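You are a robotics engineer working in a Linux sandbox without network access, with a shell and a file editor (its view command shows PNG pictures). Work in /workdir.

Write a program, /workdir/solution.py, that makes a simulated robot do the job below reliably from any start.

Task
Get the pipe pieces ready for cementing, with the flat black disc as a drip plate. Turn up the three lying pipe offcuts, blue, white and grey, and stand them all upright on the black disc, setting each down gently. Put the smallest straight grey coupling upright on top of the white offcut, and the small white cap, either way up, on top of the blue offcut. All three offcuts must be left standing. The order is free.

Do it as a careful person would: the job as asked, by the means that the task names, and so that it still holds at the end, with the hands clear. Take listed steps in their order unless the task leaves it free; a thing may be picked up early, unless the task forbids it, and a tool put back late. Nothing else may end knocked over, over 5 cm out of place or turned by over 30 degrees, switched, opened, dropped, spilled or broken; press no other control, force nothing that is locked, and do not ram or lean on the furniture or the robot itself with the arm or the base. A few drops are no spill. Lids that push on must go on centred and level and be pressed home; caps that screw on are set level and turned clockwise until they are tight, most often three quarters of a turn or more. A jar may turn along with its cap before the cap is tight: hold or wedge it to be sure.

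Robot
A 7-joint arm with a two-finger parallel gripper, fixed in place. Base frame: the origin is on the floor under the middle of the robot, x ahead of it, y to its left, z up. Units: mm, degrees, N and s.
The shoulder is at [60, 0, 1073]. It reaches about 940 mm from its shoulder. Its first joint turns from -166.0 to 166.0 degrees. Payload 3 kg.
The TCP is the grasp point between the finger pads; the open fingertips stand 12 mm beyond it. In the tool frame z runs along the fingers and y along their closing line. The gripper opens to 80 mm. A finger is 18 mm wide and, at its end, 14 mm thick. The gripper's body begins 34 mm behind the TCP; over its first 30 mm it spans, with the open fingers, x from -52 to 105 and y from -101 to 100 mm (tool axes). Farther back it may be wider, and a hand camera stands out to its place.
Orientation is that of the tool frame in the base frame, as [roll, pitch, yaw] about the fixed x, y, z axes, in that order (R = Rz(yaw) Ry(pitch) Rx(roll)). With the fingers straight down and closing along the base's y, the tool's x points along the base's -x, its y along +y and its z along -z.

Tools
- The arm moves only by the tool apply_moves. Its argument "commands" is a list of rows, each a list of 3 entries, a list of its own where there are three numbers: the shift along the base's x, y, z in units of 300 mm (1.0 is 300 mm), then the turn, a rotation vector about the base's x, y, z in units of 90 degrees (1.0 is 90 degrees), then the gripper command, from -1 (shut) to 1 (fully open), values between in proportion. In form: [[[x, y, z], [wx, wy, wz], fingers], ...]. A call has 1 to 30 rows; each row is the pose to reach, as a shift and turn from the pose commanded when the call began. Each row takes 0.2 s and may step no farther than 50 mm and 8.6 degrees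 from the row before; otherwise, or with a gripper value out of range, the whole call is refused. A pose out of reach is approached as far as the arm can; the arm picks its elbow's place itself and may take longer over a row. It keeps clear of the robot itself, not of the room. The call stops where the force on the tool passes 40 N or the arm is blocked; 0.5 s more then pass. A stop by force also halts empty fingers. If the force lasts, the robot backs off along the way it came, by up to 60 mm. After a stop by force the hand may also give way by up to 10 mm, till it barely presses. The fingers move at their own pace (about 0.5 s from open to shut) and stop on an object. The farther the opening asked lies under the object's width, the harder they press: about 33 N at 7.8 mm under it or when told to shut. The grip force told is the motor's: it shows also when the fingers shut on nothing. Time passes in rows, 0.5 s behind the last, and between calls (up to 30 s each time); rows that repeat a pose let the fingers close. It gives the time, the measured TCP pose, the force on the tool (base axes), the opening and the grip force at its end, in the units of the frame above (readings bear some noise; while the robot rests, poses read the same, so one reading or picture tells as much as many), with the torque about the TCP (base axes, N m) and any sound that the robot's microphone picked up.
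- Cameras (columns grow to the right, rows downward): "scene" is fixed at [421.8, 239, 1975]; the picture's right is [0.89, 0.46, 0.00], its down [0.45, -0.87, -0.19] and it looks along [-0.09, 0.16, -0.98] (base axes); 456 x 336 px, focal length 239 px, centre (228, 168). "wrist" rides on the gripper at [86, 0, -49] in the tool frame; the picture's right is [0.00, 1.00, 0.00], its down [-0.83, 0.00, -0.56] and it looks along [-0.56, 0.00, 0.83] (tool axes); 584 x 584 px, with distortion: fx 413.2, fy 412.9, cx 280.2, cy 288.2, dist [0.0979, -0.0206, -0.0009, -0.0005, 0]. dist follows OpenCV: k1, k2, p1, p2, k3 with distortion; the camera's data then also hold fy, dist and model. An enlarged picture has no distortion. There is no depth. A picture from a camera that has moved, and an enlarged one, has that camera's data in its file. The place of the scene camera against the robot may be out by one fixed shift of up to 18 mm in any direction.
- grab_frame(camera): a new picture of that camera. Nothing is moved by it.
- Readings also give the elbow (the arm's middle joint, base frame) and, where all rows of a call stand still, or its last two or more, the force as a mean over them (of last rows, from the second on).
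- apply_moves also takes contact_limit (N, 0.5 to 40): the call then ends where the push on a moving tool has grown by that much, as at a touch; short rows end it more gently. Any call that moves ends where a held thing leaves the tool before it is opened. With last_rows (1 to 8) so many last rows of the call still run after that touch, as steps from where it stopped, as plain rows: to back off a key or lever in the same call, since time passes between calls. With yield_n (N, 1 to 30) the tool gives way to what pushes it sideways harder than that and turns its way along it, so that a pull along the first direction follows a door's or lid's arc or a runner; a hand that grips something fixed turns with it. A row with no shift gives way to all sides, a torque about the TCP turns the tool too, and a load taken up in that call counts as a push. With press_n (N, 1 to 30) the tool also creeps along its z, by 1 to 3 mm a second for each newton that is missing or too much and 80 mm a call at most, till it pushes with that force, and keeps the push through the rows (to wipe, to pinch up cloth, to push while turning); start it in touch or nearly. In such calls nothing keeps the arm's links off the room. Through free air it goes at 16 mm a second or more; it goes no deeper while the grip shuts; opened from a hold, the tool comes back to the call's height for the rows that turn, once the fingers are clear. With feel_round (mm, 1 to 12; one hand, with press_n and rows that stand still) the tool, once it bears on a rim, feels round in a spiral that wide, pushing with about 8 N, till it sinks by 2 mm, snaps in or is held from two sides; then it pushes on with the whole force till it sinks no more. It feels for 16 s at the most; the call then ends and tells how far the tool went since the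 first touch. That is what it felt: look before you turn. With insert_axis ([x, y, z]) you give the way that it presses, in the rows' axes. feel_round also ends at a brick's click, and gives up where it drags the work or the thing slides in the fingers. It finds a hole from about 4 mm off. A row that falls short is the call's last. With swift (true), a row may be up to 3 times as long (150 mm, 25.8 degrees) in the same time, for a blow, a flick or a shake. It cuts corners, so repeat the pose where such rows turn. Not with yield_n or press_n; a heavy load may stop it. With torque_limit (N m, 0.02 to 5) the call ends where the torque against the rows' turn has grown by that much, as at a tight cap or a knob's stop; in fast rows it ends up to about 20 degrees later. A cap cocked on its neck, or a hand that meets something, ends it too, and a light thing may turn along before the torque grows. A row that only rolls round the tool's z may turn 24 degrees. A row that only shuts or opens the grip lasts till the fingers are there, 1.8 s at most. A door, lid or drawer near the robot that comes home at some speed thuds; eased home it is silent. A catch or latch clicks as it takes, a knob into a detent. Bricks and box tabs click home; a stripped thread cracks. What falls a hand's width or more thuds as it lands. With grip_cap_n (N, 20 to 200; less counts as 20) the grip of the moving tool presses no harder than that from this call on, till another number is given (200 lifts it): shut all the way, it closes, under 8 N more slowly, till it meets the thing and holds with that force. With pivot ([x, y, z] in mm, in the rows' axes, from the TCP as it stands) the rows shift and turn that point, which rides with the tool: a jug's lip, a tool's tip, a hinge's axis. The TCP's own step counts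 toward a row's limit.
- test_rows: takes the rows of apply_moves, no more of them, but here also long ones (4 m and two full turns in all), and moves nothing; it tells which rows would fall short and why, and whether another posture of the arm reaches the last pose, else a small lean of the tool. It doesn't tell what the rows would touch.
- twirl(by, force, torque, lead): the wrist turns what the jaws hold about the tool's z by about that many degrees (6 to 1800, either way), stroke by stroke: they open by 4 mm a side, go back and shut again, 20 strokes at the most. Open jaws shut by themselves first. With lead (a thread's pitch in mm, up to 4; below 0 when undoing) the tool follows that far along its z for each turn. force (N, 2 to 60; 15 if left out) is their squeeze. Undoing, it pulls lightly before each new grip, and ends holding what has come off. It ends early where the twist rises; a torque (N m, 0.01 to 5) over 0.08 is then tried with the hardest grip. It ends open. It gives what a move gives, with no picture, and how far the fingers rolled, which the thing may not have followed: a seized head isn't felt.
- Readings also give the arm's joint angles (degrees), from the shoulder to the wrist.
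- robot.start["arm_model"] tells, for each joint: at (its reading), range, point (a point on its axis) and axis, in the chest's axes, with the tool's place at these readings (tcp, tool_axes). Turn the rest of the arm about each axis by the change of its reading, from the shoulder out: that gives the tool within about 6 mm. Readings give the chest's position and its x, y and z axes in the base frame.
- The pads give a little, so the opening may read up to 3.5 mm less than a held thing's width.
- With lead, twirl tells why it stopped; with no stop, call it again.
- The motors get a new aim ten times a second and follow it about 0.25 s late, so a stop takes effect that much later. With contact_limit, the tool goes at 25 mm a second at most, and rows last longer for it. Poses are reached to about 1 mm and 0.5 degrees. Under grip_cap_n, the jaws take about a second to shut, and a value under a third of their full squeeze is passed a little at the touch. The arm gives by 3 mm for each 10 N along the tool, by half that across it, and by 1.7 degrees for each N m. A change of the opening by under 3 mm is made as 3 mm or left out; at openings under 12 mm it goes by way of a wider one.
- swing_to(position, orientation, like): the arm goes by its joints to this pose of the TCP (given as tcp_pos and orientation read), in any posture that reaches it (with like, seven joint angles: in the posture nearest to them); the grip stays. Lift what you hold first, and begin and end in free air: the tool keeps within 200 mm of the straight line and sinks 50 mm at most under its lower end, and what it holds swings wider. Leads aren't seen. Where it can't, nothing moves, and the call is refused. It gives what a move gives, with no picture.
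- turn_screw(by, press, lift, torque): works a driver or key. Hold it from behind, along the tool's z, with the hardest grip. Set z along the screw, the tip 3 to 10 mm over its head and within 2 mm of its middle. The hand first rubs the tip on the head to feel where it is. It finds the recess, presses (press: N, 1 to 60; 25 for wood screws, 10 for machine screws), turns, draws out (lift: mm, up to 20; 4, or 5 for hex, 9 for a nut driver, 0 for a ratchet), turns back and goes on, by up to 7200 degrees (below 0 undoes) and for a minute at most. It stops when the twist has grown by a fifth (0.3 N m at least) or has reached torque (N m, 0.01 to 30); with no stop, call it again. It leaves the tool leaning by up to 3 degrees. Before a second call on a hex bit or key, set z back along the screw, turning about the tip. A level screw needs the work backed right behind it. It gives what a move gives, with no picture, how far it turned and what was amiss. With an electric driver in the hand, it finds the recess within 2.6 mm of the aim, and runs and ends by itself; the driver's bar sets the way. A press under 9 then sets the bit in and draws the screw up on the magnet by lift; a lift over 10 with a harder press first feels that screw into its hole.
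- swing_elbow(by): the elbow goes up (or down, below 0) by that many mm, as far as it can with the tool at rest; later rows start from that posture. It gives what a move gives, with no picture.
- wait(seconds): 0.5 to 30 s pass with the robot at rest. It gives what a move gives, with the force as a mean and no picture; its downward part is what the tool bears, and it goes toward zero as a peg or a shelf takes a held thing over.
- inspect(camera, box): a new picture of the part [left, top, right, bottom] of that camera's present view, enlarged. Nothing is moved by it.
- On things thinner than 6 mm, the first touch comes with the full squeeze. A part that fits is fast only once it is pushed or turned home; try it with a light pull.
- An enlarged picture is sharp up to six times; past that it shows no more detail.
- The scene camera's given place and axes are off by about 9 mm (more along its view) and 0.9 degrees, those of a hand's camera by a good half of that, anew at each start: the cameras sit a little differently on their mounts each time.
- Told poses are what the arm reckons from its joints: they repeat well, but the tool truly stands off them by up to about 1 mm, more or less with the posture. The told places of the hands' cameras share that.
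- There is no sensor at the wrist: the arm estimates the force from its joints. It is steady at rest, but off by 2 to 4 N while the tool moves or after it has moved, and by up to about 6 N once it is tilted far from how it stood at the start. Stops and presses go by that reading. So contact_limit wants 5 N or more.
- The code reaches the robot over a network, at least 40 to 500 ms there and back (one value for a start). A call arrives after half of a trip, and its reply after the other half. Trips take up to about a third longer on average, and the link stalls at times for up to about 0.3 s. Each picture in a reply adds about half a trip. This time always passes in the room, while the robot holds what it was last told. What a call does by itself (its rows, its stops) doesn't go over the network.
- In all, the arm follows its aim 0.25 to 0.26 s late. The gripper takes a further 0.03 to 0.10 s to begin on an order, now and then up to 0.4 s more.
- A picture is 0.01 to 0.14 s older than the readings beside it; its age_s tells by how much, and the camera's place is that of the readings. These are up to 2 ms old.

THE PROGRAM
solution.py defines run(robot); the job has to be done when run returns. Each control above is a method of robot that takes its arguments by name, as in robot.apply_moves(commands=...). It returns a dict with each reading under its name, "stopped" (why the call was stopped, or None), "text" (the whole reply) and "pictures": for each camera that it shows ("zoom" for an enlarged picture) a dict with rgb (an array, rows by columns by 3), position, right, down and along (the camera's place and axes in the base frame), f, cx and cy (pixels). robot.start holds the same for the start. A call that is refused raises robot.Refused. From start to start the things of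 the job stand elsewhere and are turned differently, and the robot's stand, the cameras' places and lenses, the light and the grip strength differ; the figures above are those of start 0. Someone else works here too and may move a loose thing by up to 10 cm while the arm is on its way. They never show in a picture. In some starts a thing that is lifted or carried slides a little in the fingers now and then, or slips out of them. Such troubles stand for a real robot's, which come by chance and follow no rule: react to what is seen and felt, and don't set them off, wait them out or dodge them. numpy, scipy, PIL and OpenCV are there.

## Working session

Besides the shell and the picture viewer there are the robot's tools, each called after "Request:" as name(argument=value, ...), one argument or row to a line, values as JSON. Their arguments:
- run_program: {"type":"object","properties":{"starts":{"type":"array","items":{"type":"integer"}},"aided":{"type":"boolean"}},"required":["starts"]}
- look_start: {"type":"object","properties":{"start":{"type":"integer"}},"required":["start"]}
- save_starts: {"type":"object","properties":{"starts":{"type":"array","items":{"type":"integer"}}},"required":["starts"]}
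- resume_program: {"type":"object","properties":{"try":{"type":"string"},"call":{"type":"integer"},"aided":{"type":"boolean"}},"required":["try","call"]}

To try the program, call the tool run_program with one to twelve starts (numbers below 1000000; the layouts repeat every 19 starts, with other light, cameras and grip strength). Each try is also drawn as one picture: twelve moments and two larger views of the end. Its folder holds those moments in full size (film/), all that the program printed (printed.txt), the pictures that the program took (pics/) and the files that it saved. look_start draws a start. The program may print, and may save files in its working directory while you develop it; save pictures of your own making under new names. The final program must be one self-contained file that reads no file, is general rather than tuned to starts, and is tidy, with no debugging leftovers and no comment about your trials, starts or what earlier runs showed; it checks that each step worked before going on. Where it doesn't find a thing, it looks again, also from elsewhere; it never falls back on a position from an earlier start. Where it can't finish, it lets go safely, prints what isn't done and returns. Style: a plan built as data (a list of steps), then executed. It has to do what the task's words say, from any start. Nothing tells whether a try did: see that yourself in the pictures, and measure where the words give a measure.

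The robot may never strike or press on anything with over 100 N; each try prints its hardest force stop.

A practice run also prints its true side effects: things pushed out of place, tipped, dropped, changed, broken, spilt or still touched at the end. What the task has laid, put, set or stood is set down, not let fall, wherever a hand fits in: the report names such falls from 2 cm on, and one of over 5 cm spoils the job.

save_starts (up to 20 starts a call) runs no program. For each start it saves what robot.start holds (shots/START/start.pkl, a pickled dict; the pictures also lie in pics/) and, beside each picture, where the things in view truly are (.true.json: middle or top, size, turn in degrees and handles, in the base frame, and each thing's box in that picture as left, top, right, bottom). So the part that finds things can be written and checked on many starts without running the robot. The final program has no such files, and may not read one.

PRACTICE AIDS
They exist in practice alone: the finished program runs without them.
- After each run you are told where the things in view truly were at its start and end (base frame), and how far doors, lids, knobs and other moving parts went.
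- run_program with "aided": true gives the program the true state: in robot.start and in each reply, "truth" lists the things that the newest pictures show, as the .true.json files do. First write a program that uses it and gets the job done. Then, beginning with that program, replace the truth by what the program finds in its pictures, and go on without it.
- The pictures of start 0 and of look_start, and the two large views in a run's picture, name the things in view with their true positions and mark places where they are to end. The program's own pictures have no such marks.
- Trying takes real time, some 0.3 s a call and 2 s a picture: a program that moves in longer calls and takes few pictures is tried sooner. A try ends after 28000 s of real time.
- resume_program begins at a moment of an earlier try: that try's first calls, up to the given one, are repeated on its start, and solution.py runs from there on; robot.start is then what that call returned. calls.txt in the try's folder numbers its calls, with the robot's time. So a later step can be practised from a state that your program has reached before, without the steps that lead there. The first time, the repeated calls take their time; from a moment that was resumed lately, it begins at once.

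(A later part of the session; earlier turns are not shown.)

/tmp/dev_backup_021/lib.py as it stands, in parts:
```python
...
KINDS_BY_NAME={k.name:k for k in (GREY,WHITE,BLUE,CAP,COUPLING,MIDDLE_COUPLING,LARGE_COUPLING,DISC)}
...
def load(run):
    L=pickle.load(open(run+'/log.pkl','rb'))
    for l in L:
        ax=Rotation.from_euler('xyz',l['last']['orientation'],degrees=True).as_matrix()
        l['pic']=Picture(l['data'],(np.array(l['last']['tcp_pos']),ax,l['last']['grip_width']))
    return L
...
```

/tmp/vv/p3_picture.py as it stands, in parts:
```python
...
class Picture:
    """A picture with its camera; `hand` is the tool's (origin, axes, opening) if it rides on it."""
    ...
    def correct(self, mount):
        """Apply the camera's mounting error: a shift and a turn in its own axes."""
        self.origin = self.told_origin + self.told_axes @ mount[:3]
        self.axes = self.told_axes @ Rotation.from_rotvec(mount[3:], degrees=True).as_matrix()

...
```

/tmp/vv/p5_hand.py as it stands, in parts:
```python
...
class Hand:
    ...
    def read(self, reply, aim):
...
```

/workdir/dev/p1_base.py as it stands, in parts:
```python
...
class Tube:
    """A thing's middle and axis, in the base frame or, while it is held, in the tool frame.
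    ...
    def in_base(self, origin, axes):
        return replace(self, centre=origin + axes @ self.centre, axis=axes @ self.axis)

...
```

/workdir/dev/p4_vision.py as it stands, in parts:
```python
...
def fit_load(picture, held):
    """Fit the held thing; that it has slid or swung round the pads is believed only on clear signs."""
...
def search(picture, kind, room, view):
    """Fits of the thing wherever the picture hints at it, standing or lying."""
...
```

```bash
cd /workdir
cat dev/p4_vision.py; cat dev/p3_picture.py | head -82; cat dev/t_slide.py
```

```text
# --------------------------------------------------------------------------- fitting models to edges

NEAR_END, FAR_END = slice(-30), slice(-30, -20)          # among the pieces of an outline


@dataclass(frozen=True)
class Fit:
    """How well edges bear a tube out (0 to 1), overall and at its weaker end, and its share in view."""
    tube: Tube
    support: float
    ends: float
    share: float

    def shows(self, share):
        """Whether so much of the outline is in view; of a wide ring, less will do."""
        return self.share * max(1.0, self.tube.kind.radius / 36) > share

    @property
    def good(self):
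        """Enough for a thing that was expected here."""
        return self.support > 0.42 and self.shows(0.35) and (self.tube.upright or self.ends > 0.33)

    @property
    def clear(self):
        """Enough for a thing that might be anywhere."""
        return self.good and self.support > 0.53 and self.shows(0.6)


def outline(kind, centres, axes, eye):
    """Pieces of the edges that tubes show to the eye: their middles, and the way along each."""
    radius, half = 0.988 * kind.radius, kind.length / 2
    along = ((eye - centres) * axes).sum(-1, keepdims=True)
    axes, along = axes * np.where(along < 0, -1, 1), np.abs(along)
    across = eye - centres - along * axes + 1e-3
    limb = np.arccos(np.minimum(radius / np.linalg.norm(across, axis=-1, keepdims=True), 1))
    count = 24 if kind.radius < 50 else 72
    circle, spread = np.linspace(-np.pi, np.pi, count, endpoint=False), np.linspace(-0.9, 0.9, 10)
    open_end, step = along > half, 2 * np.pi / count
    parts = [  # height, radius, angle from the eye's side, length round the tube and length along it
        (half, radius, circle, radius * step * (open_end | (np.abs(circle) < limb)), 0.0),
        (half, 0.988 * kind.bore, circle, kind.bore * step * open_end, 0.0),
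        (-half, radius, limb * spread, radius * limb / 5, 0.0),
        (half * spread, radius, limb, 0.0, half / 5 * (limb > 0)),
        (half * spread, radius, -limb, 0.0, half / 5 * (limb > 0)),
    ]
    parts = [np.broadcast_arrays(*part, limb)[:5] for part in parts]
    height, out, angle, round_it, along_it = np.concatenate(parts, axis=-1)[..., None]
    axes, front = axes[:, None], unit(across)[:, None]
    side, cos, sin = np.cross(axes, front), np.cos(angle), np.sin(angle)
    return (centres[:, None] + height * axes + out * (cos * front + sin * side),
            round_it * (cos * side - sin * front) + along_it * axes)


def edge_support(picture, points, ways, blur, view):
    """For each piece: how clear an edge runs along it, its weight, and whether it is in view."""
    pixels = picture.project(points)
    run = picture.project(points + 0.1 * ways) - pixels
    length = np.linalg.norm(run, axis=-1)
    right, down = (run / (length[..., None] + 1e-9)).transpose(2, 0, 1)[..., None]
    slopes = sample(picture.slopes(blur), pixels)
    crossing = np.linalg.norm(slopes[..., :2] * down - slopes[..., 2:] * right, axis=-1)
    running = np.linalg.norm(slopes[..., :2] * right + slopes[..., 2:] * down, axis=-1)
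    return crossing / (crossing + 2 * running + 0.12), np.sqrt(length), sample(view, pixels)


def evidence(support, weight, seen, counted=1.0):
    """Mean support of the counted pieces; a hidden one gets as much as a chance edge would."""
    weight = weight * counted
    return (weight * (seen * support + (1 - seen) * 0.25)).sum(1) / (weight.sum(1) + 1e-9)


def best_fit(judge, count):
    """The `count` numbers in -1..1 that judge(tries, blur) rates highest, bred from the best of many."""
    random = np.random.default_rng(0)
    tries = random.uniform(-1, 1, (150 * count ** 2, count))
    tries[::4] *= 0.25
    for blur in (3.0, 3.0, 2.0, 2.0, 1.4, 1.4, 1.0, 1.0, 1.0):
        best = tries[np.argsort(-judge(tries, blur))[:24]]
        a, b, c = best[random.integers(24, size=(3, 60 * count))]
        tries = np.clip(np.vstack([best, a + random.uniform(0.2, 1.0, (len(a), 1)) * (b - c)]), -1, 1)
    return best[:1]


def fit_tube(picture, guess, moves, view, doubt=0.0):
    """Fit a tube to the edges. Each move is a largest (shift, turn), and costs `doubt` in full."""
    moves = np.array([np.r_[shift, turn] for shift, turn in moves])

    def moved(amounts):
        change = amounts @ moves
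        return guess.centre + change[:, :3], Rotation.from_rotvec(change[:, 3:], degrees=True).apply(guess.axis)

    def pieces(amounts, blur):
        return edge_support(picture, *outline(guess.kind, *moved(amounts), picture.origin), blur, view)

    counted = pieces(np.zeros((1, len(moves))), 1.0)[2]
    best = best_fit(lambda tries, blur: evidence(*pieces(tries, blur), counted) - doubt * np.abs(tries).sum(1),
                    len(moves))
    (centre,), (axis,) = moved(best)
    (support,), (weight,), (seen,) = pieces(best, 1.0)
    share = weight * seen / (weight.sum() + 1e-9)
    ends = [support[end] @ share[end] / share[end].sum() for end in (NEAR_END, FAR_END) if share[end].sum() > 0.05]
    return Fit(replace(guess, centre=centre, axis=axis), support @ share / max(share.sum(), 1e-3),
               min(ends, default=0.0), share.sum())


def refit(picture, tube, reach, view):
    """Fit a tube that rests within `reach` of where it was."""
    moves = [(reach * heading(0.0), STILL), (reach * heading(90.0), STILL)]
    return fit_tube(picture, tube, moves + [(STILL, 8 * UP)] * (not tube.upright), view)


def has_its_colour(picture, tube, view, bench_warmth):
    """Whether the face that the tube turns to the camera has the colour of its kind."""
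    if tube.kind == DISC:
        return True
    toward = unit(picture.origin - tube.top)
    if tube.upright and toward[2] > 0.5:
        points = tube.top + (tube.kind.radius + tube.kind.bore) / 2 * heading(np.arange(0.0, 360, 15))
    else:
        points = np.linspace(tube.foot, tube.top, 12)[1:-1] + 0.9 * tube.kind.radius * toward
    pixels = picture.project(points)
    pixels = pixels[sample(view, pixels) > 0.5]
    if len(pixels) < 3:
        return False
    brightness, warmth = np.median(sample(picture.tones, pixels), axis=0) - (4.8, bench_warmth - 0.3)
    paleness = brightness + 1.5 * warmth
    return {"blue": warmth < -1.2, "white": paleness > -0.15,
            "grey": -1.2 < warmth < 0.17 and paleness < 0.2}[tube.kind.colour]


def fit_load(picture, held):
    """Fit the held thing; that it has slid or swung round the pads is believed only on clear signs."""
    origin, axes, _ = picture.hand
    tube, closing = held.in_base(origin, axes), axes[:, 1]
    across, stride = np.cross(closing, tube.axis), min(12.0, 0.22 * tube.kind.length) * tube.axis
    firm = [(2 * way, STILL) for way in (tube.axis, across, closing)]
    fits = [fit_tube(picture, tube, firm, picture.open_view, 0.02)]
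    for centre in (tube.centre - 2 * stride, tube.centre, tube.centre + 2 * stride):
        swing = (np.radians(20) * np.cross(closing, centre - origin), 20 * closing)
        loose = [(stride, STILL), (6 * across, STILL), firm[2], swing]
        fits.append(fit_tube(picture, replace(tube, centre=centre), loose, picture.open_view, 0.01))
    fit = max(fits, key=lambda fit: fit.share * (fit.support - 0.3) + 0.03 * (fit is fits[0]))
    return replace(fit, tube=fit.tube.in_tool(origin, axes))


def print_side(picture, tube, view):
    """1 if a coupling's bright print shows on the half that its axis points to, -1 if on the other, else 0."""
    normals, heights = tube.normals(2)[:, None], np.arange(-18.0, 18.1, 0.5)
    wall = tube.centre + tube.kind.radius * normals + heights[:, None] * tube.axis
    pixels = picture.project(wall)
    brightness = sample(smooth(picture.tones[..., 0], 0.8), pixels)
    marks = cv2.morphologyEx(brightness, cv2.MORPH_TOPHAT, np.ones((1, 17), np.uint8))     # glare runs lengthwise
    in_view = sample(view, pixels) * ((unit(picture.origin - wall) * normals).sum(-1) > 0.4)
    sides = np.sign(heights) * (np.abs(np.abs(heights) - PRINT_HEIGHT) <= 3)
    amount = (np.clip(marks / 0.15 - 0.6, 0, 1) * in_view * sides).sum()
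    return int(np.sign(amount)) if abs(amount) > 45 else 0


def solve_mount(sightings, height):
    """From (picture, middle in camera axes) pairs: the camera's mounting error, the middle, and the misfit."""
    def errors(x):
        rows = [x[:3] / 8, x[3:6] / 0.5, (x[8:] - height) / 2]
        for picture, seen in sightings:
            picture.correct(x[:6])
            ray, off = unit(seen), (x[6:] - picture.origin) @ picture.axes - seen
            rows += [np.cross(ray, off) / 0.3, [ray @ off / (0.006 * seen[2])]]
        return np.concatenate(rows)

    picture, seen = sightings[0]
    fit = least_squares(errors, np.r_[np.zeros(6), picture.origin + picture.axes @ seen])
    return fit.x[:6], fit.x[6:], np.abs(errors(fit.x)).max()


# --------------------------------------------------------------------------- searching the bench

def edge_map(views, area, step):
    """Edges seen on a level grid, as complex numbers whose angle is twice the edge's direction."""
    total, count = 0.0, 0.0
    for picture, view in views:
        pixels = picture.project(area)
        down, across = np.gradient(smooth(sample(picture.tones, pixels), 1.0), axis=(0, 1))
        way, seen = across - 1j * down, sample(view, pixels)
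        total = total + seen * (way ** 2).sum(-1) / ((np.abs(way) ** 2).sum(-1) + 0.002 * step)
        count = count + seen
    return total / np.maximum(count, 1)


def circle_line(radius):
    points = radius * np.exp(2j * np.pi * np.arange(0, 1, 0.1 / radius))
    return points, 1j * points / radius


def polygon_line(corners):
    points = np.concatenate([np.linspace(a, b, int(abs(b - a)), endpoint=False)
                             for a, b in zip(corners, np.roll(corners, -1))])
    ways = np.roll(points, -1) - points
    return points, ways / np.abs(ways)


def box_line(half):
    return polygon_line(np.array([1, -1, -1, 1]) * half[0] + 1j * np.array([1, 1, -1, -1]) * half[1])


def match_lines(views, room, height, lines, turns, step, count):
    """The `count` best (place, direction) matches of level lines at this height over the ground."""
    bench = room.bench
    area = bench.point(np.arange(-20.0, BENCH_DEPTH, step)[:, None], np.arange(-850.0, 850, step))
    coarse = area[::8, ::8] + height * UP
    seen = np.flatnonzero(np.any([picture.shows(picture.project(coarse)) for picture, _ in views], axis=(0, 1)))
    if len(seen) < 2:
        return []
    area = area[:, 8 * seen[0]:8 * seen[-1]]
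    area[..., 2] = room.ground(area) + height
    edges = edge_map(views, area, step)
    points, ways = map(np.concatenate, zip(*lines))
    size, scores = int(np.abs(points).max() / step) + 2, []
    for turn in np.exp(1j * np.radians(turns)):
        cells = np.round(size * (1 + 1j) - points * turn / step)
        kernel = np.zeros((2 * size + 1, 2 * size + 1), np.complex64)
        np.add.at(kernel, (cells.real.astype(int), cells.imag.astype(int)), np.conj(ways * turn) ** 2 / len(ways))
        scores.append(fftconvolve(edges, kernel, mode="same").real)
    best = np.max(scores, axis=0)
    peaks = np.argwhere((best == maximum_filter(best, int(24 / step))) & (best > 0.15))
    peaks = peaks[np.argsort(-best[tuple(peaks.T)])[:count]]
    return [(area[i, j], bench.yaw + turns[np.argmax([score[i, j] for score in scores])]) for i, j in peaks]


def search(picture, kind, room, view):
    """Fits of the thing wherever the picture hints at it, standing or lying."""
    views, guesses = [(picture, view)], []
    rings = [circle_line(kind.radius), circle_line(kind.bore)]
    for top, _ in match_lines(views, room, kind.length, rings, [0.0], 1.2, 3):
        guesses.append(Tube(kind, top - UP * kind.length / 2, UP))
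    if kind != DISC:
        box = [box_line((kind.length / 2, kind.radius))]
        for centre, turn in match_lines(views, room, FLAT * kind.radius, box, np.arange(0.0, 180, 6), 2.5, 3):
            guesses.append(Tube(kind, centre, heading(turn)))
    return [refit(picture, guess, 5 if guess.upright else 10, view) for guess in guesses]


def candidates(pictures, kinds, room, hiding=()):
    """Fits of these things in the right colours and clear of the `hiding` tubes, the best first."""
    fits = []
    for picture in pictures:
        view = picture.view_past(hiding)
        fits += [fit for kind in kinds for fit in search(picture, kind, room, view)
                 if fit.good and room.on_bench(fit.tube.centre)
                 and not any(fit.tube.overlaps(tube) for tube in hiding)
                 and has_its_colour(picture, fit.tube, view, room.warmth)]
    return sorted(fits, key=lambda fit: -fit.support)


def assign(fits):
    """One tube of each kind, no two in one place."""
    found = {}
    for fit in fits:
        if fit.clear and not any(fit.tube.overlaps(tube) for tube in found.values()):
            found.setdefault(fit.tube.kind, fit.tube)
    return found


def find_elbows(pictures, room):
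    """The arms of the elbows that lie in the tray."""
    arms = []
    for kind in ELBOW_ARMS:
        side, far = kind.radius, kind.length - kind.radius
        shape = polygon_line(np.array([far - side * 1j, far + side * 1j, side + side * 1j, side + far * 1j,
                                       -side + far * 1j, -side, -0.7 * (side + side * 1j), -side * 1j]))
        known = arms + [tube for tube in room.tubes.values() if tube.upright]
        views = [(picture, picture.view_past(known)) for picture in pictures
                 if picture.shows(picture.project(room.tray.centre[None]))[0]]
        matches = match_lines(views, room, FLAT * side, [shape], np.arange(0.0, 360, 6), 2.5, 6) if views else []
        for bend, turn in [match for match in matches if room.tray.beyond(match[0], TRAY_INSIDE) < -side][:1]:
            arms += [Tube(kind, bend + (far - side) / 2 * way, way) for way in heading(turn + np.array([0.0, 90.0]))]
    return arms


def find_tray(pictures, room):
    """The tray by the two edges of its rim, or None."""
    lines = [box_line(TRAY_INSIDE), box_line(TRAY_OUTSIDE)]
    views = [(picture, picture.open_view) for picture in pictures]
    points, ways = (np.concatenate(part)[::12] for part in zip(*lines))
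    for centre, yaw in match_lines(views, Room(room.bench), TRAY_RIM, lines, np.arange(0.0, 180, 2.5), 3.0, 1):
        def judge(tries, blur):
            ahead, left = (heading(yaw + 3 * tries[:, 2] + turn)[:, None] for turn in (0, 90))
            places, runs = (part.real[:, None] * ahead + part.imag[:, None] * left for part in (points, ways))
            places = places + (centre + tries * (8, 8, 0))[:, None]
            return sum(evidence(*edge_support(picture, places, runs, 1.5 * blur, view)) for picture, view in views)

        best = best_fit(judge, 3)
        return Tray(centre + best[0] * (8, 8, 0) - TRAY_RIM * UP, yaw + 3 * best[0, 2])


# --------------------------------------------------------------------------- pictures

def sample(image, pixels):
    """Interpolated image values at an array of pixel places."""
    count = pixels[..., 0].size
    maps = np.resize(pixels.astype(np.float32), (count // 1024 + 1, 1024, 2))
    values = cv2.remap(image, maps, None, cv2.INTER_LINEAR, borderMode=cv2.BORDER_REPLICATE)
    return values.reshape(-1, *image.shape[2:])[:count].reshape(pixels.shape[:-1] + image.shape[2:])


def smooth(image, sigma):
    return cv2.GaussianBlur(image, (0, 0), sigma)


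class Picture:
    """A picture with its camera; `hand` is the tool's (origin, axes, opening) if it rides on it."""

    def __init__(self, data, hand=None):
        self.data, self.hand = data, hand
        self.told_origin = np.array(data["position"]) if hand is None else hand[0] + hand[1] @ CAMERA_PLACE
        told = np.c_[data["right"], data["down"], data["along"]]
        self.told_axes = Rotation.from_matrix(told).as_matrix()
        self.size = np.array(data["rgb"].shape[1::-1])
        self.slope_cache = {}
        self.correct(np.zeros(6))

    def correct(self, mount):
        """Apply the camera's mounting error: a shift and a turn in its own axes."""
        self.origin = self.told_origin + self.told_axes @ mount[:3]
        self.axes = self.told_axes @ Rotation.from_rotvec(mount[3:], degrees=True).as_matrix()

    def project(self, points):
        local = (points - self.origin) @ self.axes
        depth = np.maximum(local[..., 2], 1.0)
        a, b = np.clip(local[..., 0] / depth, -1.6, 1.6), np.clip(local[..., 1] / depth, -1.6, 1.6)
        k1, k2, p1, p2 = self.data.get("dist", np.zeros(5))[:4]
        r2 = a * a + b * b
        grow = 1 + (k1 + k2 * r2) * r2 + 2 * (p1 * b + p2 * a)
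        return np.stack([self.data["cx"] - 0.5 + self.data["f"] * (a * grow + p2 * r2),
                         self.data["cy"] - 0.5 + self.data.get("fy", self.data["f"]) * (b * grow + p1 * r2)], -1)

    def cover(self, mask, points):
        points = points[(points - self.origin) @ self.axes[:, 2] > 5]
        if len(points) > 2:
            cv2.fillConvexPoly(mask, cv2.convexHull(self.project(points).round().astype(np.int32)), 0)

    @cached_property
    def open_view(self):
        """1 where the room shows, 0 at the border and behind the fingers."""
        mask = np.zeros(self.size[::-1], np.float32)
        mask[3:-3, 3:-3] = 1
        if self.hand is not None:
            origin, axes, opening = self.hand
            finger = FINGER[:, :3] * 1.1 + (0, opening / 2 + 1, 0)
            for side in (1, -1):
                self.cover(mask, origin + finger * (1, side, 1) @ axes.T)
        return mask

    def view_past(self, tubes):
        """The open view without what these tubes hide."""
        mask = self.open_view.copy()
        for tube in tubes:
            self.cover(mask, tube.skin(1.0))
        return mask

    def shows(self, pixels):
        return sample(self.open_view, pixels) > 0.99

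    @cached_property
    def tones(self):
        """Log brightness and warmth (red over blue), whose steps do not depend on the exposure."""
        r, g, b = np.log(self.data["rgb"].astype(np.float32) + 12).transpose(2, 0, 1)
        return np.dstack([(r + g + b) / 3, 3 * smooth(r - b, 1.0)])

    def slopes(self, blur):
        """Change of brightness and warmth per pixel, rightward and downward."""
        if blur not in self.slope_cache:
            down, right = np.gradient(smooth(self.tones, blur), axis=(0, 1))
            self.slope_cache[blur] = np.dstack([right, down]) * (2.5 * blur)
        return self.slope_cache[blur]


"""python dev/t_slide.py [variant.py]: load fits with the prior put off by made-up slides"""
import os; os.environ['OMP_NUM_THREADS']=os.environ['OPENBLAS_NUM_THREADS']='1'
exec(open('/workdir/dev/lib.py').read()); cv2.setNumThreads(1)
for f in sys.argv[1:]: exec(open(f).read())
S=pickle.load(open('/tmp/slide.pkl','rb')); rng=np.random.default_rng(1); R={}; t0=time.process_time(); bad=[]; IMS=[]
for s in S:
    p=Picture(s['data'],s['hand']); p.correct(s['mount']); k=KINDS_BY_NAME[s['kind']]; ref=Tube(k,*s['ref'])
    def err(prior):
        f=fit_load(p,prior); t=f.tube if f.support>0.4 else prior
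        if np.linalg.norm(t.centre-ref.centre)>(3.5 if k!=BLUE else 5) and not s['name'][-6:-1]=='432:5':
            im=draw(p,[t.in_base(*s['hand'][:2])],1); cv2.putText(im,f"{s['name'][-7:]} s={f.support:.2f} {(t.centre-ref.centre)@ref.axis:.0f} p{(prior.centre-ref.centre)@ref.axis:.0f}",(5,30),0,0.9,(0,255,255),2); IMS.append(im)
        return np.linalg.norm(t.centre-ref.centre) if s['real'] else max(np.linalg.norm(t.foot-ref.foot),np.linalg.norm(t.centre-ref.centre))
    if s['real']: R.setdefault('real',[]).append((s['name'][-7:],round(err(Tube(k,*s['prior'])),1))); continue
    e=err(replace(ref,centre=ref.centre+rng.normal(size=3)*(.7,.5,.7))); R.setdefault(('none',k.name),[]).append(e)
    if e>3: bad.append((s['name'],round(e,1)))
    down=-(s['hand'][1].T@UP); a=rng.uniform(5,min(26,0.55*k.length)); rot=Rotation.from_rotvec([0,rng.choice([0,0,1])*rng.uniform(-15,15),0],degrees=True)
    way=ref.axis*(np.sign(ref.axis@down) if abs(ref.axis@down)>.3 else np.sign(ref.axis@ref.centre))
    R.setdefault(('slid',k.name),[]).append(err(Tube(k,rot.apply(ref.centre-a*way),rot.apply(ref.axis))))
print('real',' '.join(f'{a}={b}' for a,b in R.pop('real')))
for tag in ('none','slid'): print(tag,'|'.join(f" {k[1].split()[-(k[1][0] not in 'bg' and 'offcut' not in k[1])]} n{len(v)} med {np.median(v):.1f} >3:{(np.array(v)>3).sum()} >6:{(np.array(v)>6).sum()} " for k,v in sorted(R.items()) if k[0]==tag))
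print('bad none',bad,'cpu',round(time.process_time()-t0))
sheet(IMS[:15],5,320)
```

```bash
cd /workdir; grep -B1 "LOAD" runs/037_start434/moves.txt | grep -v "^--" | awk '/PIC/{p=$2} /LOAD/{print p, $0}' | python3 -c "
import sys,re,numpy as np
n=0
for l in sys.stdin:
    e=np.array(re.search(r'err \[(.*?)\]',l).group(1).split(),float); c=np.array(re.search(r'change=\[(.*?)\]',l).group(1).split(),float); n+=1
    if np.abs(e).max()>3 or np.abs(c).max()>4: print(l.strip())
print(n)"; cat dev/see.py
```

```text
18   LOAD white offcut s=0.70 change=[ 1.3  0.7 -8. ] 0.2 err [0.2 0.3 0.2] tilt 1/178
28   LOAD blue offcut s=0.80 change=[  5.6  -1.  -13.9] 5.2 err [ 2.4 -1.3  6.4] tilt 5/179
29   LOAD blue offcut s=0.80 change=[-0.2 -0.2  0. ] 0.0 err [-1.1  0.5  6.5] tilt 0/175
30   LOAD blue offcut s=0.78 change=[0.5 0.4 0.7] 0.0 err [-0.7 -0.5  5.4] tilt 0/175
38   LOAD grey offcut s=0.60 change=[-0.5 -0.7 -6. ] 0.6 err [ 1.1  1.3 -1. ] tilt 0/179
103   LOAD blue offcut s=0.76 change=[  0.2  -1.1 -12.1] 7.8 err [ 0.5 -0.8 11.6] tilt 8/178
104   LOAD blue offcut s=0.75 change=[-0.2  0.1  0.3] 0.0 err [ 1.2  0.  11.2] tilt 0/174
105   LOAD blue offcut s=0.77 change=[-0.1  0.2  1.6] 0.0 err [1.  0.6 9.8] tilt 0/174
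122   LOAD white offcut s=0.65 change=[14.4 -0.3 20.1] 0.4 err [ 0.  -0.4  0.1] tilt 0/0
164   LOAD blue offcut s=0.77 change=[ 4.4 -0.4 23. ] 0.4 err [ 1.5 -0.2 -0.5] tilt 0/179
171   LOAD grey offcut s=0.44 change=[-22.1  -0.2  28.2] 10.4 err [ 15.1   1.3 -14.5] tilt 11/176
171   LOAD grey offcut s=0.44 change=[-0.2  0.3 -0.1] 0.0 err [  8.   -9.7 -16.1] tilt 0/167
173   LOAD grey offcut s=0.42 change=[ 0.  -0.3 -0. ] 0.0 err [  7.6 -10.4 -17. ] tilt 0/168
173   LOAD grey offcut s=0.54 change=[18.2 -0.6 -1. ] 11.4 err [ 0.3 -0.6 -0.1] tilt 0/179
185   LOAD blue offcut s=0.80 change=[11.9 -0.9 19.8] 1.2 err [-1.8 -0.7 -0.3] tilt 1/179
200   LOAD blue offcut s=0.79 change=[  0.7  -1.2 -12.2] 6.9 err [ 0.2 -0.8 12.2] tilt 7/178
201   LOAD blue offcut s=0.50 change=[ 9.4 -1.2 14.9] 6.0 err [ 1.3 -1.9 22.9] tilt 6/171
202   LOAD blue offcut s=0.54 change=[-7.5  1.5 28.5] 15.8 err [-14.8  -6.1  -2.6] tilt 15/168
203   LOAD blue offcut s=0.53 change=[ 4.3 -0.4 -1.9] 2.3 err [-11.   -5.7  -1.7] tilt 14/169
216   LOAD blue offcut s=0.84 change=[-23.   -0.4  -2.7] 4.2 err [-20.  -11.9  -1.9] tilt 95/94
216   LOAD blue offcut s=0.84 change=[-0. -0.  0.] 0.0 err [-20.1 -11.9  -1.9] tilt 95/94
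238   LOAD blue offcut s=0.79 change=[  1.   -0.6 -12.3] 7.5 err [ 0.4 -1.1 11.6] tilt 7/2
262   LOAD white offcut s=0.50 change=[-2.2  1.4 -3.5] 3.6 err [ 0.2 -0.4  4. ] tilt 4/177
263   LOAD white offcut s=0.35 change=[-0.1 -0.1 -0.2] 0.0 err [ 0.2 -1.2  4. ] tilt 0/175
264   LOAD white offcut s=0.30 change=[0.  0.1 0.2] 0.0 err [-0.2 -1.3  3.1] tilt 0/175
269   LOAD blue offcut s=0.68 change=[ 2.4  0.9 19.5] 3.4 err [ 1.8  0.5 -1.2] tilt 3/178
275   LOAD grey offcut s=0.54 change=[-10.7  -0.2  23.9] 1.5 err [-0.6 -1.3 -1.4] tilt 2/178
315   LOAD white offcut s=0.51 change=[-4.  2.  3.] 2.5 err [ 0.7  3.8 -1.7] tilt 3/178
323   LOAD blue offcut s=0.75 change=[  0.8  -0.9 -12.3] 7.0 err [ 0.1 -1.4 11.6] tilt 7/178
324   LOAD blue offcut s=0.79 change=[-0.4  0.   1.5] 0.0 err [ 1.7 -0.2 10.1] tilt 0/175
325   LOAD blue offcut s=0.78 change=[0.1 0.  0.3] 0.0 err [ 1.9 -0.3 10.4] tilt 0/175
363   LOAD white offcut s=0.51 change=[ 0.  -0.2 -0.7] 0.0 err [ 0.4 -0.2  3.1] tilt 0/3
368   LOAD blue offcut s=0.81 change=[  1.6  -0.5 -12.3] 5.8 err [-0.2 -2.4 11.3] tilt 6/179
369   LOAD blue offcut s=0.82 change=[-0.   0.   0.2] 0.0 err [ 2.8 -0.5 10.5] tilt 0/176
370   LOAD blue offcut s=0.81 change=[-0.2 -0.   0.8] 0.0 err [ 2.5 -0.4 10.4] tilt 0/176
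416   LOAD blue offcut s=0.87 change=[ 0.9 -0.2  3.4] 1.1 err [-1.  -0.4 -3.7] tilt 1/180
416   LOAD blue offcut s=0.84 change=[-0.1 -0.  -0.1] 0.0 err [-0.4  0.5 -3.4] tilt 0/179
418   LOAD blue offcut s=0.83 change=[ 0.1 -0.1 -0.1] 0.0 err [-0.2  0.4 -3.4] tilt 0/179
431   LOAD blue offcut s=0.73 change=[  0.5  -1.1 -12.2] 7.8 err [ 0.8 -1.2 11.7] tilt 8/178
432   LOAD blue offcut s=0.73 change=[-0.2  0.1  0.1] 0.0 err [ 1.2  0.1 11.4] tilt 0/174
433   LOAD blue offcut s=0.72 change=[-0.3 -0.1  0.7] 0.0 err [ 1.   0.4 11.7] tilt 0/174
452   LOAD blue offcut s=0.82 change=[15.3 -0.2  5.2] 5.1 err [-0.9  0.6 -0.4] tilt 5/173
457   LOAD white offcut s=0.43 change=[ 2.3 -1.4 17.4] 0.1 err [-0.1  0.4 -0.5] tilt 0/178
181
# see.py RUN:idx[,idx] ... [-z]  : pictures with the fitted outlines (zoomed on the last fit with -z)
exec(open('/workdir/dev/lib.py').read())
zoom='-z' in sys.argv; plain='-p' in sys.argv; ims=[]
for a in sys.argv[1:]:
    if a[0]=='-': continue
    run,idx=a.split(':'); L=load('runs/'+run)
    for i in map(int,idx.split(',')):
        l=L[i]; p=l['pic']; p.correct(l['mount']); T=[Tube(KINDS_BY_NAME[n],c,x) for n,c,x in l['sights']]
        im=draw(p,[] if plain else T,2 if zoom else 1)
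        if zoom and T:
            u,v=np.clip(p.project(T[0].centre)*2,0,1168).astype(int); im=np.pad(im,((250,250),(250,250),(0,0)))[v:v+500,u:u+500].copy()
        im=cv2.resize(im,(400,400),interpolation=cv2.INTER_AREA); cv2.putText(im,f"{run[-7:]} {i} {l['tag'][-24:]}",(5,18),0,0.55,(0,255,255),1); ims.append(im)
sheet(ims,4,400)
```

```bash
cd /workdir; cat dev/lib.py; python dev/see.py 037_start434:28,103,200,201,202,171,216,262
```

```text
import pickle,glob,time,sys
for f in sorted(glob.glob('/workdir/dev/p[1-4]_*.py')): exec(open(f).read())
KINDS_BY_NAME={k.name:k for k in (GREY,WHITE,BLUE,CAP,COUPLING,MIDDLE_COUPLING,LARGE_COUPLING,DISC)}
def true_tube(kind,t):
    c=np.array(t['centre'],float)
    if t['tilt']<45 or t['tilt']>135: return Tube(kind,c,UP)
    return Tube(kind,c,heading(np.array(t['yaw']+90.0)))
def load(run):
    L=pickle.load(open(run+'/log.pkl','rb'))
    for l in L:
        ax=Rotation.from_euler('xyz',l['last']['orientation'],degrees=True).as_matrix()
        l['pic']=Picture(l['data'],(np.array(l['last']['tcp_pos']),ax,l['last']['grip_width']))
    return L
def draw(pic,tubes,scale=1):
    im=cv2.resize(pic.data['rgb'][...,::-1].copy(),None,fx=scale,fy=scale,interpolation=cv2.INTER_CUBIC)
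    for t in tubes:
        p,w=outline(t.kind,t.centre[None],t.axis[None],pic.origin)
        for a,b in zip(p[0],w[0]):
            if np.linalg.norm(b)>0:
                u,v=((pic.project(np.array([a-.25*b,a+.25*b]))+.5)*scale-.5)
                cv2.line(im,tuple((u*16).astype(int)),tuple((v*16).astype(int)),(0,255,0),1,cv2.LINE_AA,4)
    return im
def sheet(ims,n=4,size=400,name='pics/sheet.png'):
    ims=[cv2.resize(i,(size,size),interpolation=cv2.INTER_AREA) for i in ims]
    while len(ims)%n: ims.append(np.zeros_like(ims[0]))
    cv2.imwrite(name,np.vstack([np.hstack(ims[i:i+n]) for i in range(0,len(ims),n)]))
np.set_printoptions(precision=2,suppress=True,linewidth=170)
Z=np.zeros(3)
def calibrated(run):
    L=load(run); S=[]
    for l in L:
        if l['tag']!='calib': continue
        p=l['pic']; t=true_tube(CAP,l['truth'][CAP.name])
        f=fit_tube(p,t,[(16*a,Z) for a in np.eye(3)],p.open_view).tube
        S.append((p,(f.centre-p.origin)@p.axes))
    m,c,e=solve_mount(S,868.)
    for l in L: l['pic'].correct(m)
    return L
def truths(l): return {k:true_tube(k,l['truth'][n]) for n,k in KINDS_BY_NAME.items() if n in l['truth']}
```

View /workdir/pics/sheet.png

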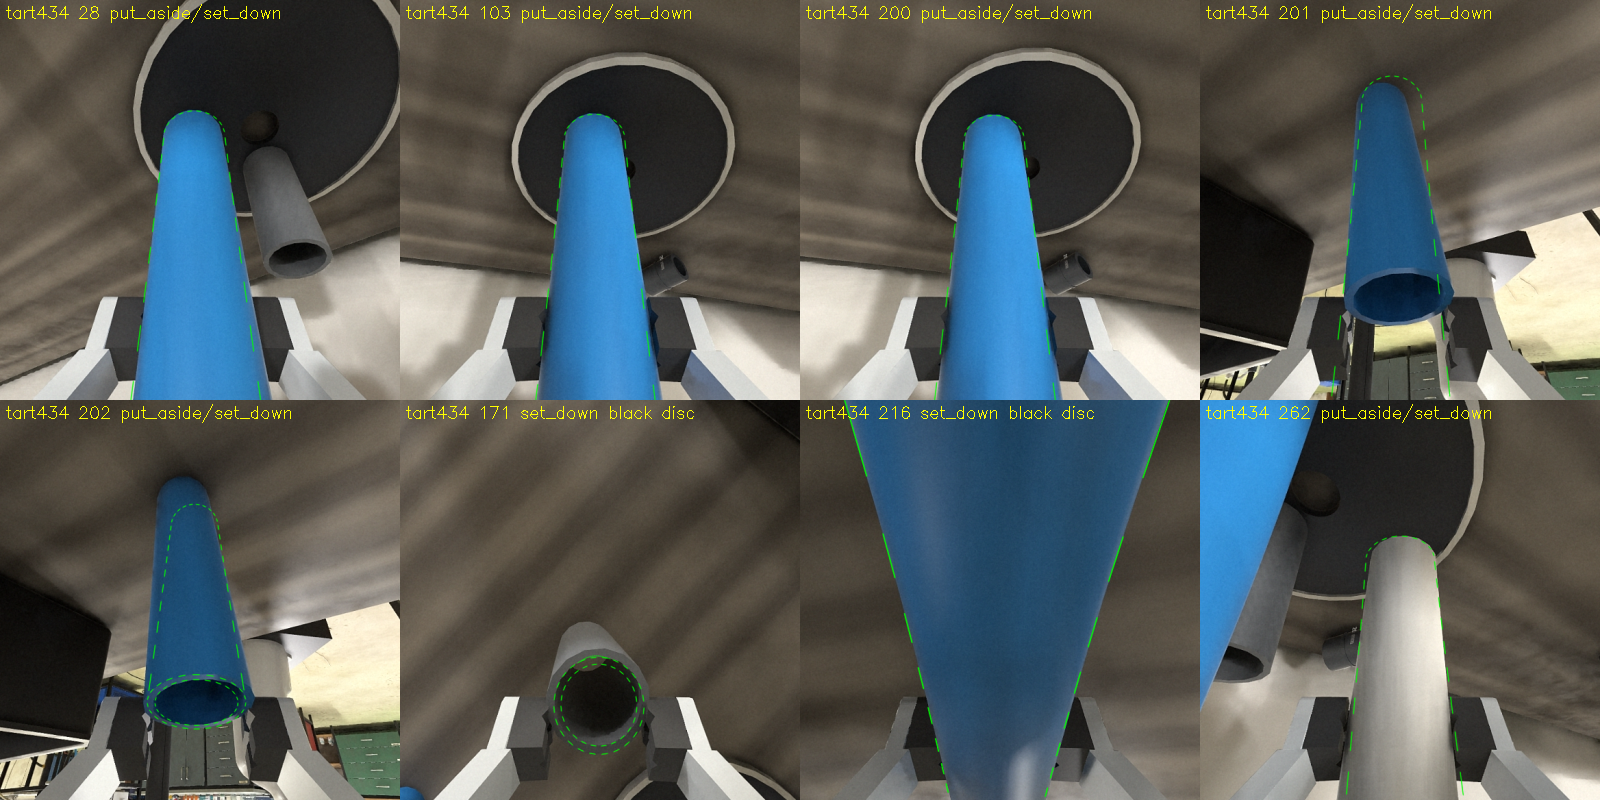

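```bash
cd /workdir; cat > dev/mk_loads.py <<'EOF'
exec(open('/workdir/dev/lib.py').read())
C=[]
for run in sorted(glob.glob('/workdir/runs/0[1-9]*_start*')):
    n=int(run.split('/')[-1][:3])
    if n<19: continue
    try: L=pickle.load(open(run+'/log.pkl','rb'))
    except Exception: continue
    chain=None
    for i,l in enumerate(L):
        if not l.get('held'):
            chain=None; continue
        if not l['tag'].split('/')[-1].startswith('set_down') or l['held'][0] not in l['truth']: continue
        if chain is None or chain['kind']!=l['held'][0]:
            chain=dict(kind=l['held'][0],prior=l['held'][1:],pics=[]); C.append(chain)
        ax=Rotation.from_euler('xyz',l['last']['orientation'],degrees=True).as_matrix()
        chain['pics'].append(dict(name=f'{run[-12:-9]}:{run[-3:]}:{i}',data=l['data'],hand=(np.array(l['last']['tcp_pos']),ax,l['last']['grip_width']),mount=l['mount'],truth=l['truth'][l['held'][0]]))
pickle.dump(C,open('/tmp/loads.pkl','wb')); print(len(C),sum(len(c['pics']) for c in C))
EOF
python dev/mk_loads.py; cat > dev/t_loads.py <<'EOF'
"""python dev/t_loads.py part parts [variant.py]: replay logged carries through fit_load"""
import os; os.environ['OMP_NUM_THREADS']=os.environ['OPENBLAS_NUM_THREADS']='1'
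exec(open('/workdir/dev/lib.py').read()); cv2.setNumThreads(1)
part,parts=map(int,sys.argv[1:3]); NOTE=['']
for f in sys.argv[3:]: exec(open(f).read())
C=pickle.load(open('/tmp/loads.pkl','rb'))[part::parts]; t0=time.process_time(); E=[]
for c in C:
    k=KINDS_BY_NAME[c['kind']]; held=Tube(k,*c['prior'])
    for s in c['pics']:
        p=Picture(s['data'],s['hand']); p.correct(s['mount']); t=s['truth']
        before=np.linalg.norm(held.in_base(*s['hand'][:2]).centre-t['centre'])
        if before>45: continue
        f=fit_load(p,held)
        if f.support>0.4: held=replace(f.tube,centre=np.clip(f.tube.centre,(-99,-2,-99),(99,2,99)))
        b=held.in_base(*s['hand'][:2]); e=np.linalg.norm(b.centre-t['centre']); dt=np.degrees(np.arccos(min(1,abs(b.axis[2]))))-min(t['tilt'],180-t['tilt'])
        E.append((e,before,abs(dt)))
        if e>4 or abs(dt)>4.5 or before>6: print(s['name'],k.name[:8],f'lean {np.degrees(np.arctan2(-held.axis[0],-held.axis[2])):.0f} before {before:.1f} after {e:.1f} dt {dt:.0f} s={f.support:.2f}',NOTE[0],'BAD' if e>4 or abs(dt)>4.5 else '')
E=np.array(E); print('n',len(E),'median',np.median(E[:,0]).round(2),'>3',(E[:,0]>3).sum(),'>4',(E[:,0]>4).sum(),'>8',(E[:,0]>8).sum(),'dt>3',(E[:,2]>3).sum(),'cpu',round(time.process_time()-t0))
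EOF
(python dev/t_loads.py 0 2 > /tmp/l0 2>&1 & python dev/t_loads.py 1 2 > /tmp/l1 2>&1; wait); sort /tmp/l0 /tmp/l1
```

```text
287 800
/01:t11:11 grey off lean 37 before 15.2 after 6.3 dt -8 s=0.52  BAD
/02:t14:27 blue off lean 44 before 3.6 after 4.2 dt -2 s=0.81  BAD
/02:t17:13 grey off lean 44 before 2.3 after 4.9 dt 2 s=0.57  BAD
/02:t17:27 blue off lean -59 before 4.0 after 4.3 dt -1 s=0.75  BAD
/02:t17:28 blue off lean -59 before 4.5 after 4.2 dt -1 s=0.75  BAD
020:202:26 blue off lean 41 before 3.3 after 4.4 dt 1 s=0.86  BAD
020:202:27 blue off lean 41 before 4.4 after 4.3 dt -0 s=0.85  BAD
030:300:27 white of lean 37 before 7.0 after 0.9 dt 0 s=0.74  
030:300:28 white of lean 32 before 22.6 after 2.6 dt 4 s=0.53  
030:300:29 white of lean 32 before 2.8 after 2.9 dt -5 s=0.54  BAD
031:309:17 white of lean 36 before 18.2 after 0.6 dt -0 s=0.68  
031:309:23 blue off lean 35 before 7.7 after 7.0 dt -1 s=0.79  BAD
031:309:24 blue off lean 35 before 6.4 after 5.8 dt -2 s=0.78  BAD
031:309:25 blue off lean 35 before 6.0 after 6.4 dt -2 s=0.79  BAD
033:390:26 blue off lean 41 before 0.5 after 4.6 dt -1 s=0.84  BAD
033:390:27 blue off lean 41 before 4.6 after 4.6 dt 1 s=0.84  BAD
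033:390:28 blue off lean 41 before 4.1 after 4.8 dt 1 s=0.86  BAD
034:401:39 blue off lean 40 before 1.4 after 4.8 dt 2 s=0.76  BAD
034:404:27 blue off lean 42 before 3.2 after 4.0 dt -1 s=0.85  BAD
035:414:44 smallest lean 45 before 2.1 after 4.1 dt 5 s=0.58  BAD
035:414:45 smallest lean 45 before 4.4 after 4.4 dt 5 s=0.57  BAD
036:426:31 blue off lean -60 before 4.0 after 4.3 dt -4 s=0.70  BAD
036:432:47 blue off lean 35 before 23.7 after 3.0 dt -1 s=0.83  
036:432:48 blue off lean 55 before 24.5 after 0.9 dt -0 s=0.84  
036:432:49 blue off lean 55 before 5.5 after 3.2 dt -5 s=0.73  BAD
036:432:51 blue off lean 68 before 29.2 after 15.1 dt -17 s=0.53  BAD
036:432:52 blue off lean 84 before 15.1 after 26.5 dt -0 s=0.62  BAD
036:432:53 blue off lean 89 before 26.3 after 41.2 dt 4 s=0.60  BAD
036:432:54 blue off lean 89 before 41.5 after 40.7 dt 3 s=0.61  BAD
036:432:55 blue off lean 91 before 40.6 after 12.4 dt 5 s=0.69  BAD
036:432:56 blue off lean 91 before 12.0 after 12.5 dt 5 s=0.61  BAD
036:434:56 white of lean -25 before 17.5 after 1.5 dt -1 s=0.53  
037:434:103 blue off lean 16 before 1.5 after 11.6 dt 6 s=0.76  BAD
037:434:104 blue off lean 16 before 11.5 after 11.3 dt -6 s=0.75  BAD
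037:434:105 blue off lean 16 before 11.5 after 9.9 dt -6 s=0.77  BAD
037:434:122 white of lean 35 before 24.8 after 0.4 dt 0 s=0.65  
037:434:164 blue off lean 9 before 23.0 after 1.6 dt -1 s=0.77  
037:434:171 grey off lean -45 before 25.0 after 21.0 dt 7 s=0.44  BAD
037:434:172 grey off lean -45 before 20.3 after 20.5 dt -13 s=0.44  BAD
037:434:173 grey off lean -45 before 21.4 after 21.3 dt -12 s=0.42  BAD
037:434:176 grey off lean -34 before 18.9 after 1.1 dt -1 s=0.54  
037:434:18 white of lean 16 before 8.1 after 0.4 dt -1 s=0.70  
037:434:185 blue off lean 34 before 22.9 after 1.9 dt 0 s=0.80  
037:434:194 white of lean 20 before 2.4 after 2.4 dt -5 s=0.45  BAD
037:434:195 white of lean 20 before 2.1 after 2.1 dt -5 s=0.44  BAD
037:434:200 blue off lean 15 before 2.0 after 12.2 dt 5 s=0.79  BAD
037:434:201 blue off lean 21 before 40.0 after 23.0 dt -3 s=0.50  BAD
037:434:202 blue off lean 5 before 21.7 after 16.2 dt 3 s=0.54  BAD
037:434:203 blue off lean 7 before 17.1 after 12.5 dt 3 s=0.53  BAD
037:434:216 blue off lean 94 before 4.6 after 23.4 dt -1 s=0.84  BAD
037:434:231 white of lean 20 before 2.8 after 2.9 dt -5 s=0.46  BAD
037:434:232 white of lean 20 before 2.4 after 2.6 dt -5 s=0.45  BAD
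037:434:238 blue off lean 16 before 2.1 after 11.6 dt 5 s=0.79  BAD
037:434:262 white of lean 20 before 2.3 after 4.1 dt 1 s=0.50  BAD
037:434:263 white of lean 20 before 4.0 after 4.0 dt -5 s=0.35  BAD
037:434:264 white of lean 20 before 3.5 after 3.5 dt -5 s=0.30  BAD
037:434:269 blue off lean 11 before 18.6 after 2.2 dt 1 s=0.68  
037:434:275 grey off lean -23 before 24.9 after 2.0 dt -0 s=0.54  
037:434:28 blue off lean 13 before 11.8 after 7.0 dt 4 s=0.80  BAD
037:434:29 blue off lean 13 before 6.6 after 6.6 dt -5 s=0.80  BAD
037:434:30 blue off lean 13 before 6.3 after 5.5 dt -5 s=0.78  BAD
037:434:315 white of lean 19 before 1.8 after 4.2 dt 1 s=0.51  BAD
037:434:323 blue off lean 15 before 1.4 after 11.7 dt 5 s=0.75  BAD
037:434:324 blue off lean 15 before 11.7 after 10.2 dt -5 s=0.79  BAD
037:434:325 blue off lean 15 before 10.8 after 10.6 dt -5 s=0.78  BAD
037:434:368 blue off lean 14 before 1.4 after 11.6 dt 5 s=0.81  BAD
037:434:369 blue off lean 14 before 11.0 after 10.8 dt -4 s=0.82  BAD
037:434:370 blue off lean 14 before 11.5 after 10.7 dt -4 s=0.81  BAD
037:434:38 grey off lean 35 before 7.7 after 2.0 dt -1 s=0.60  
037:434:431 blue off lean 16 before 1.6 after 11.7 dt 6 s=0.73  BAD
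037:434:432 blue off lean 16 before 11.6 after 11.5 dt -6 s=0.73  BAD
037:434:433 blue off lean 16 before 12.4 after 11.8 dt -6 s=0.72  BAD
037:434:452 blue off lean 40 before 16.5 after 1.2 dt -2 s=0.82  
037:434:457 white of lean 16 before 17.0 after 0.7 dt -2 s=0.43  
n 394 median 1.25 >3 41 >4 26 >8 14 dt>3 23 cpu 151
n 406 median 1.22 >3 47 >4 30 >8 17 dt>3 31 cpu 154
s/0:rt2:34 smallest lean 36 before 2.9 after 4.2 dt 1 s=0.63  BAD
s/0:rt2:39 white ca lean -51 before 3.9 after 12.9 dt 12 s=0.47  BAD
s/0:rt2:40 white ca lean -51 before 12.6 after 12.8 dt 10 s=0.48  BAD
s/0:rt9:29 blue off lean 61 before 0.8 after 15.5 dt 4 s=0.74  BAD
s/0:rt9:30 blue off lean 61 before 15.4 after 15.5 dt 4 s=0.75  BAD
```

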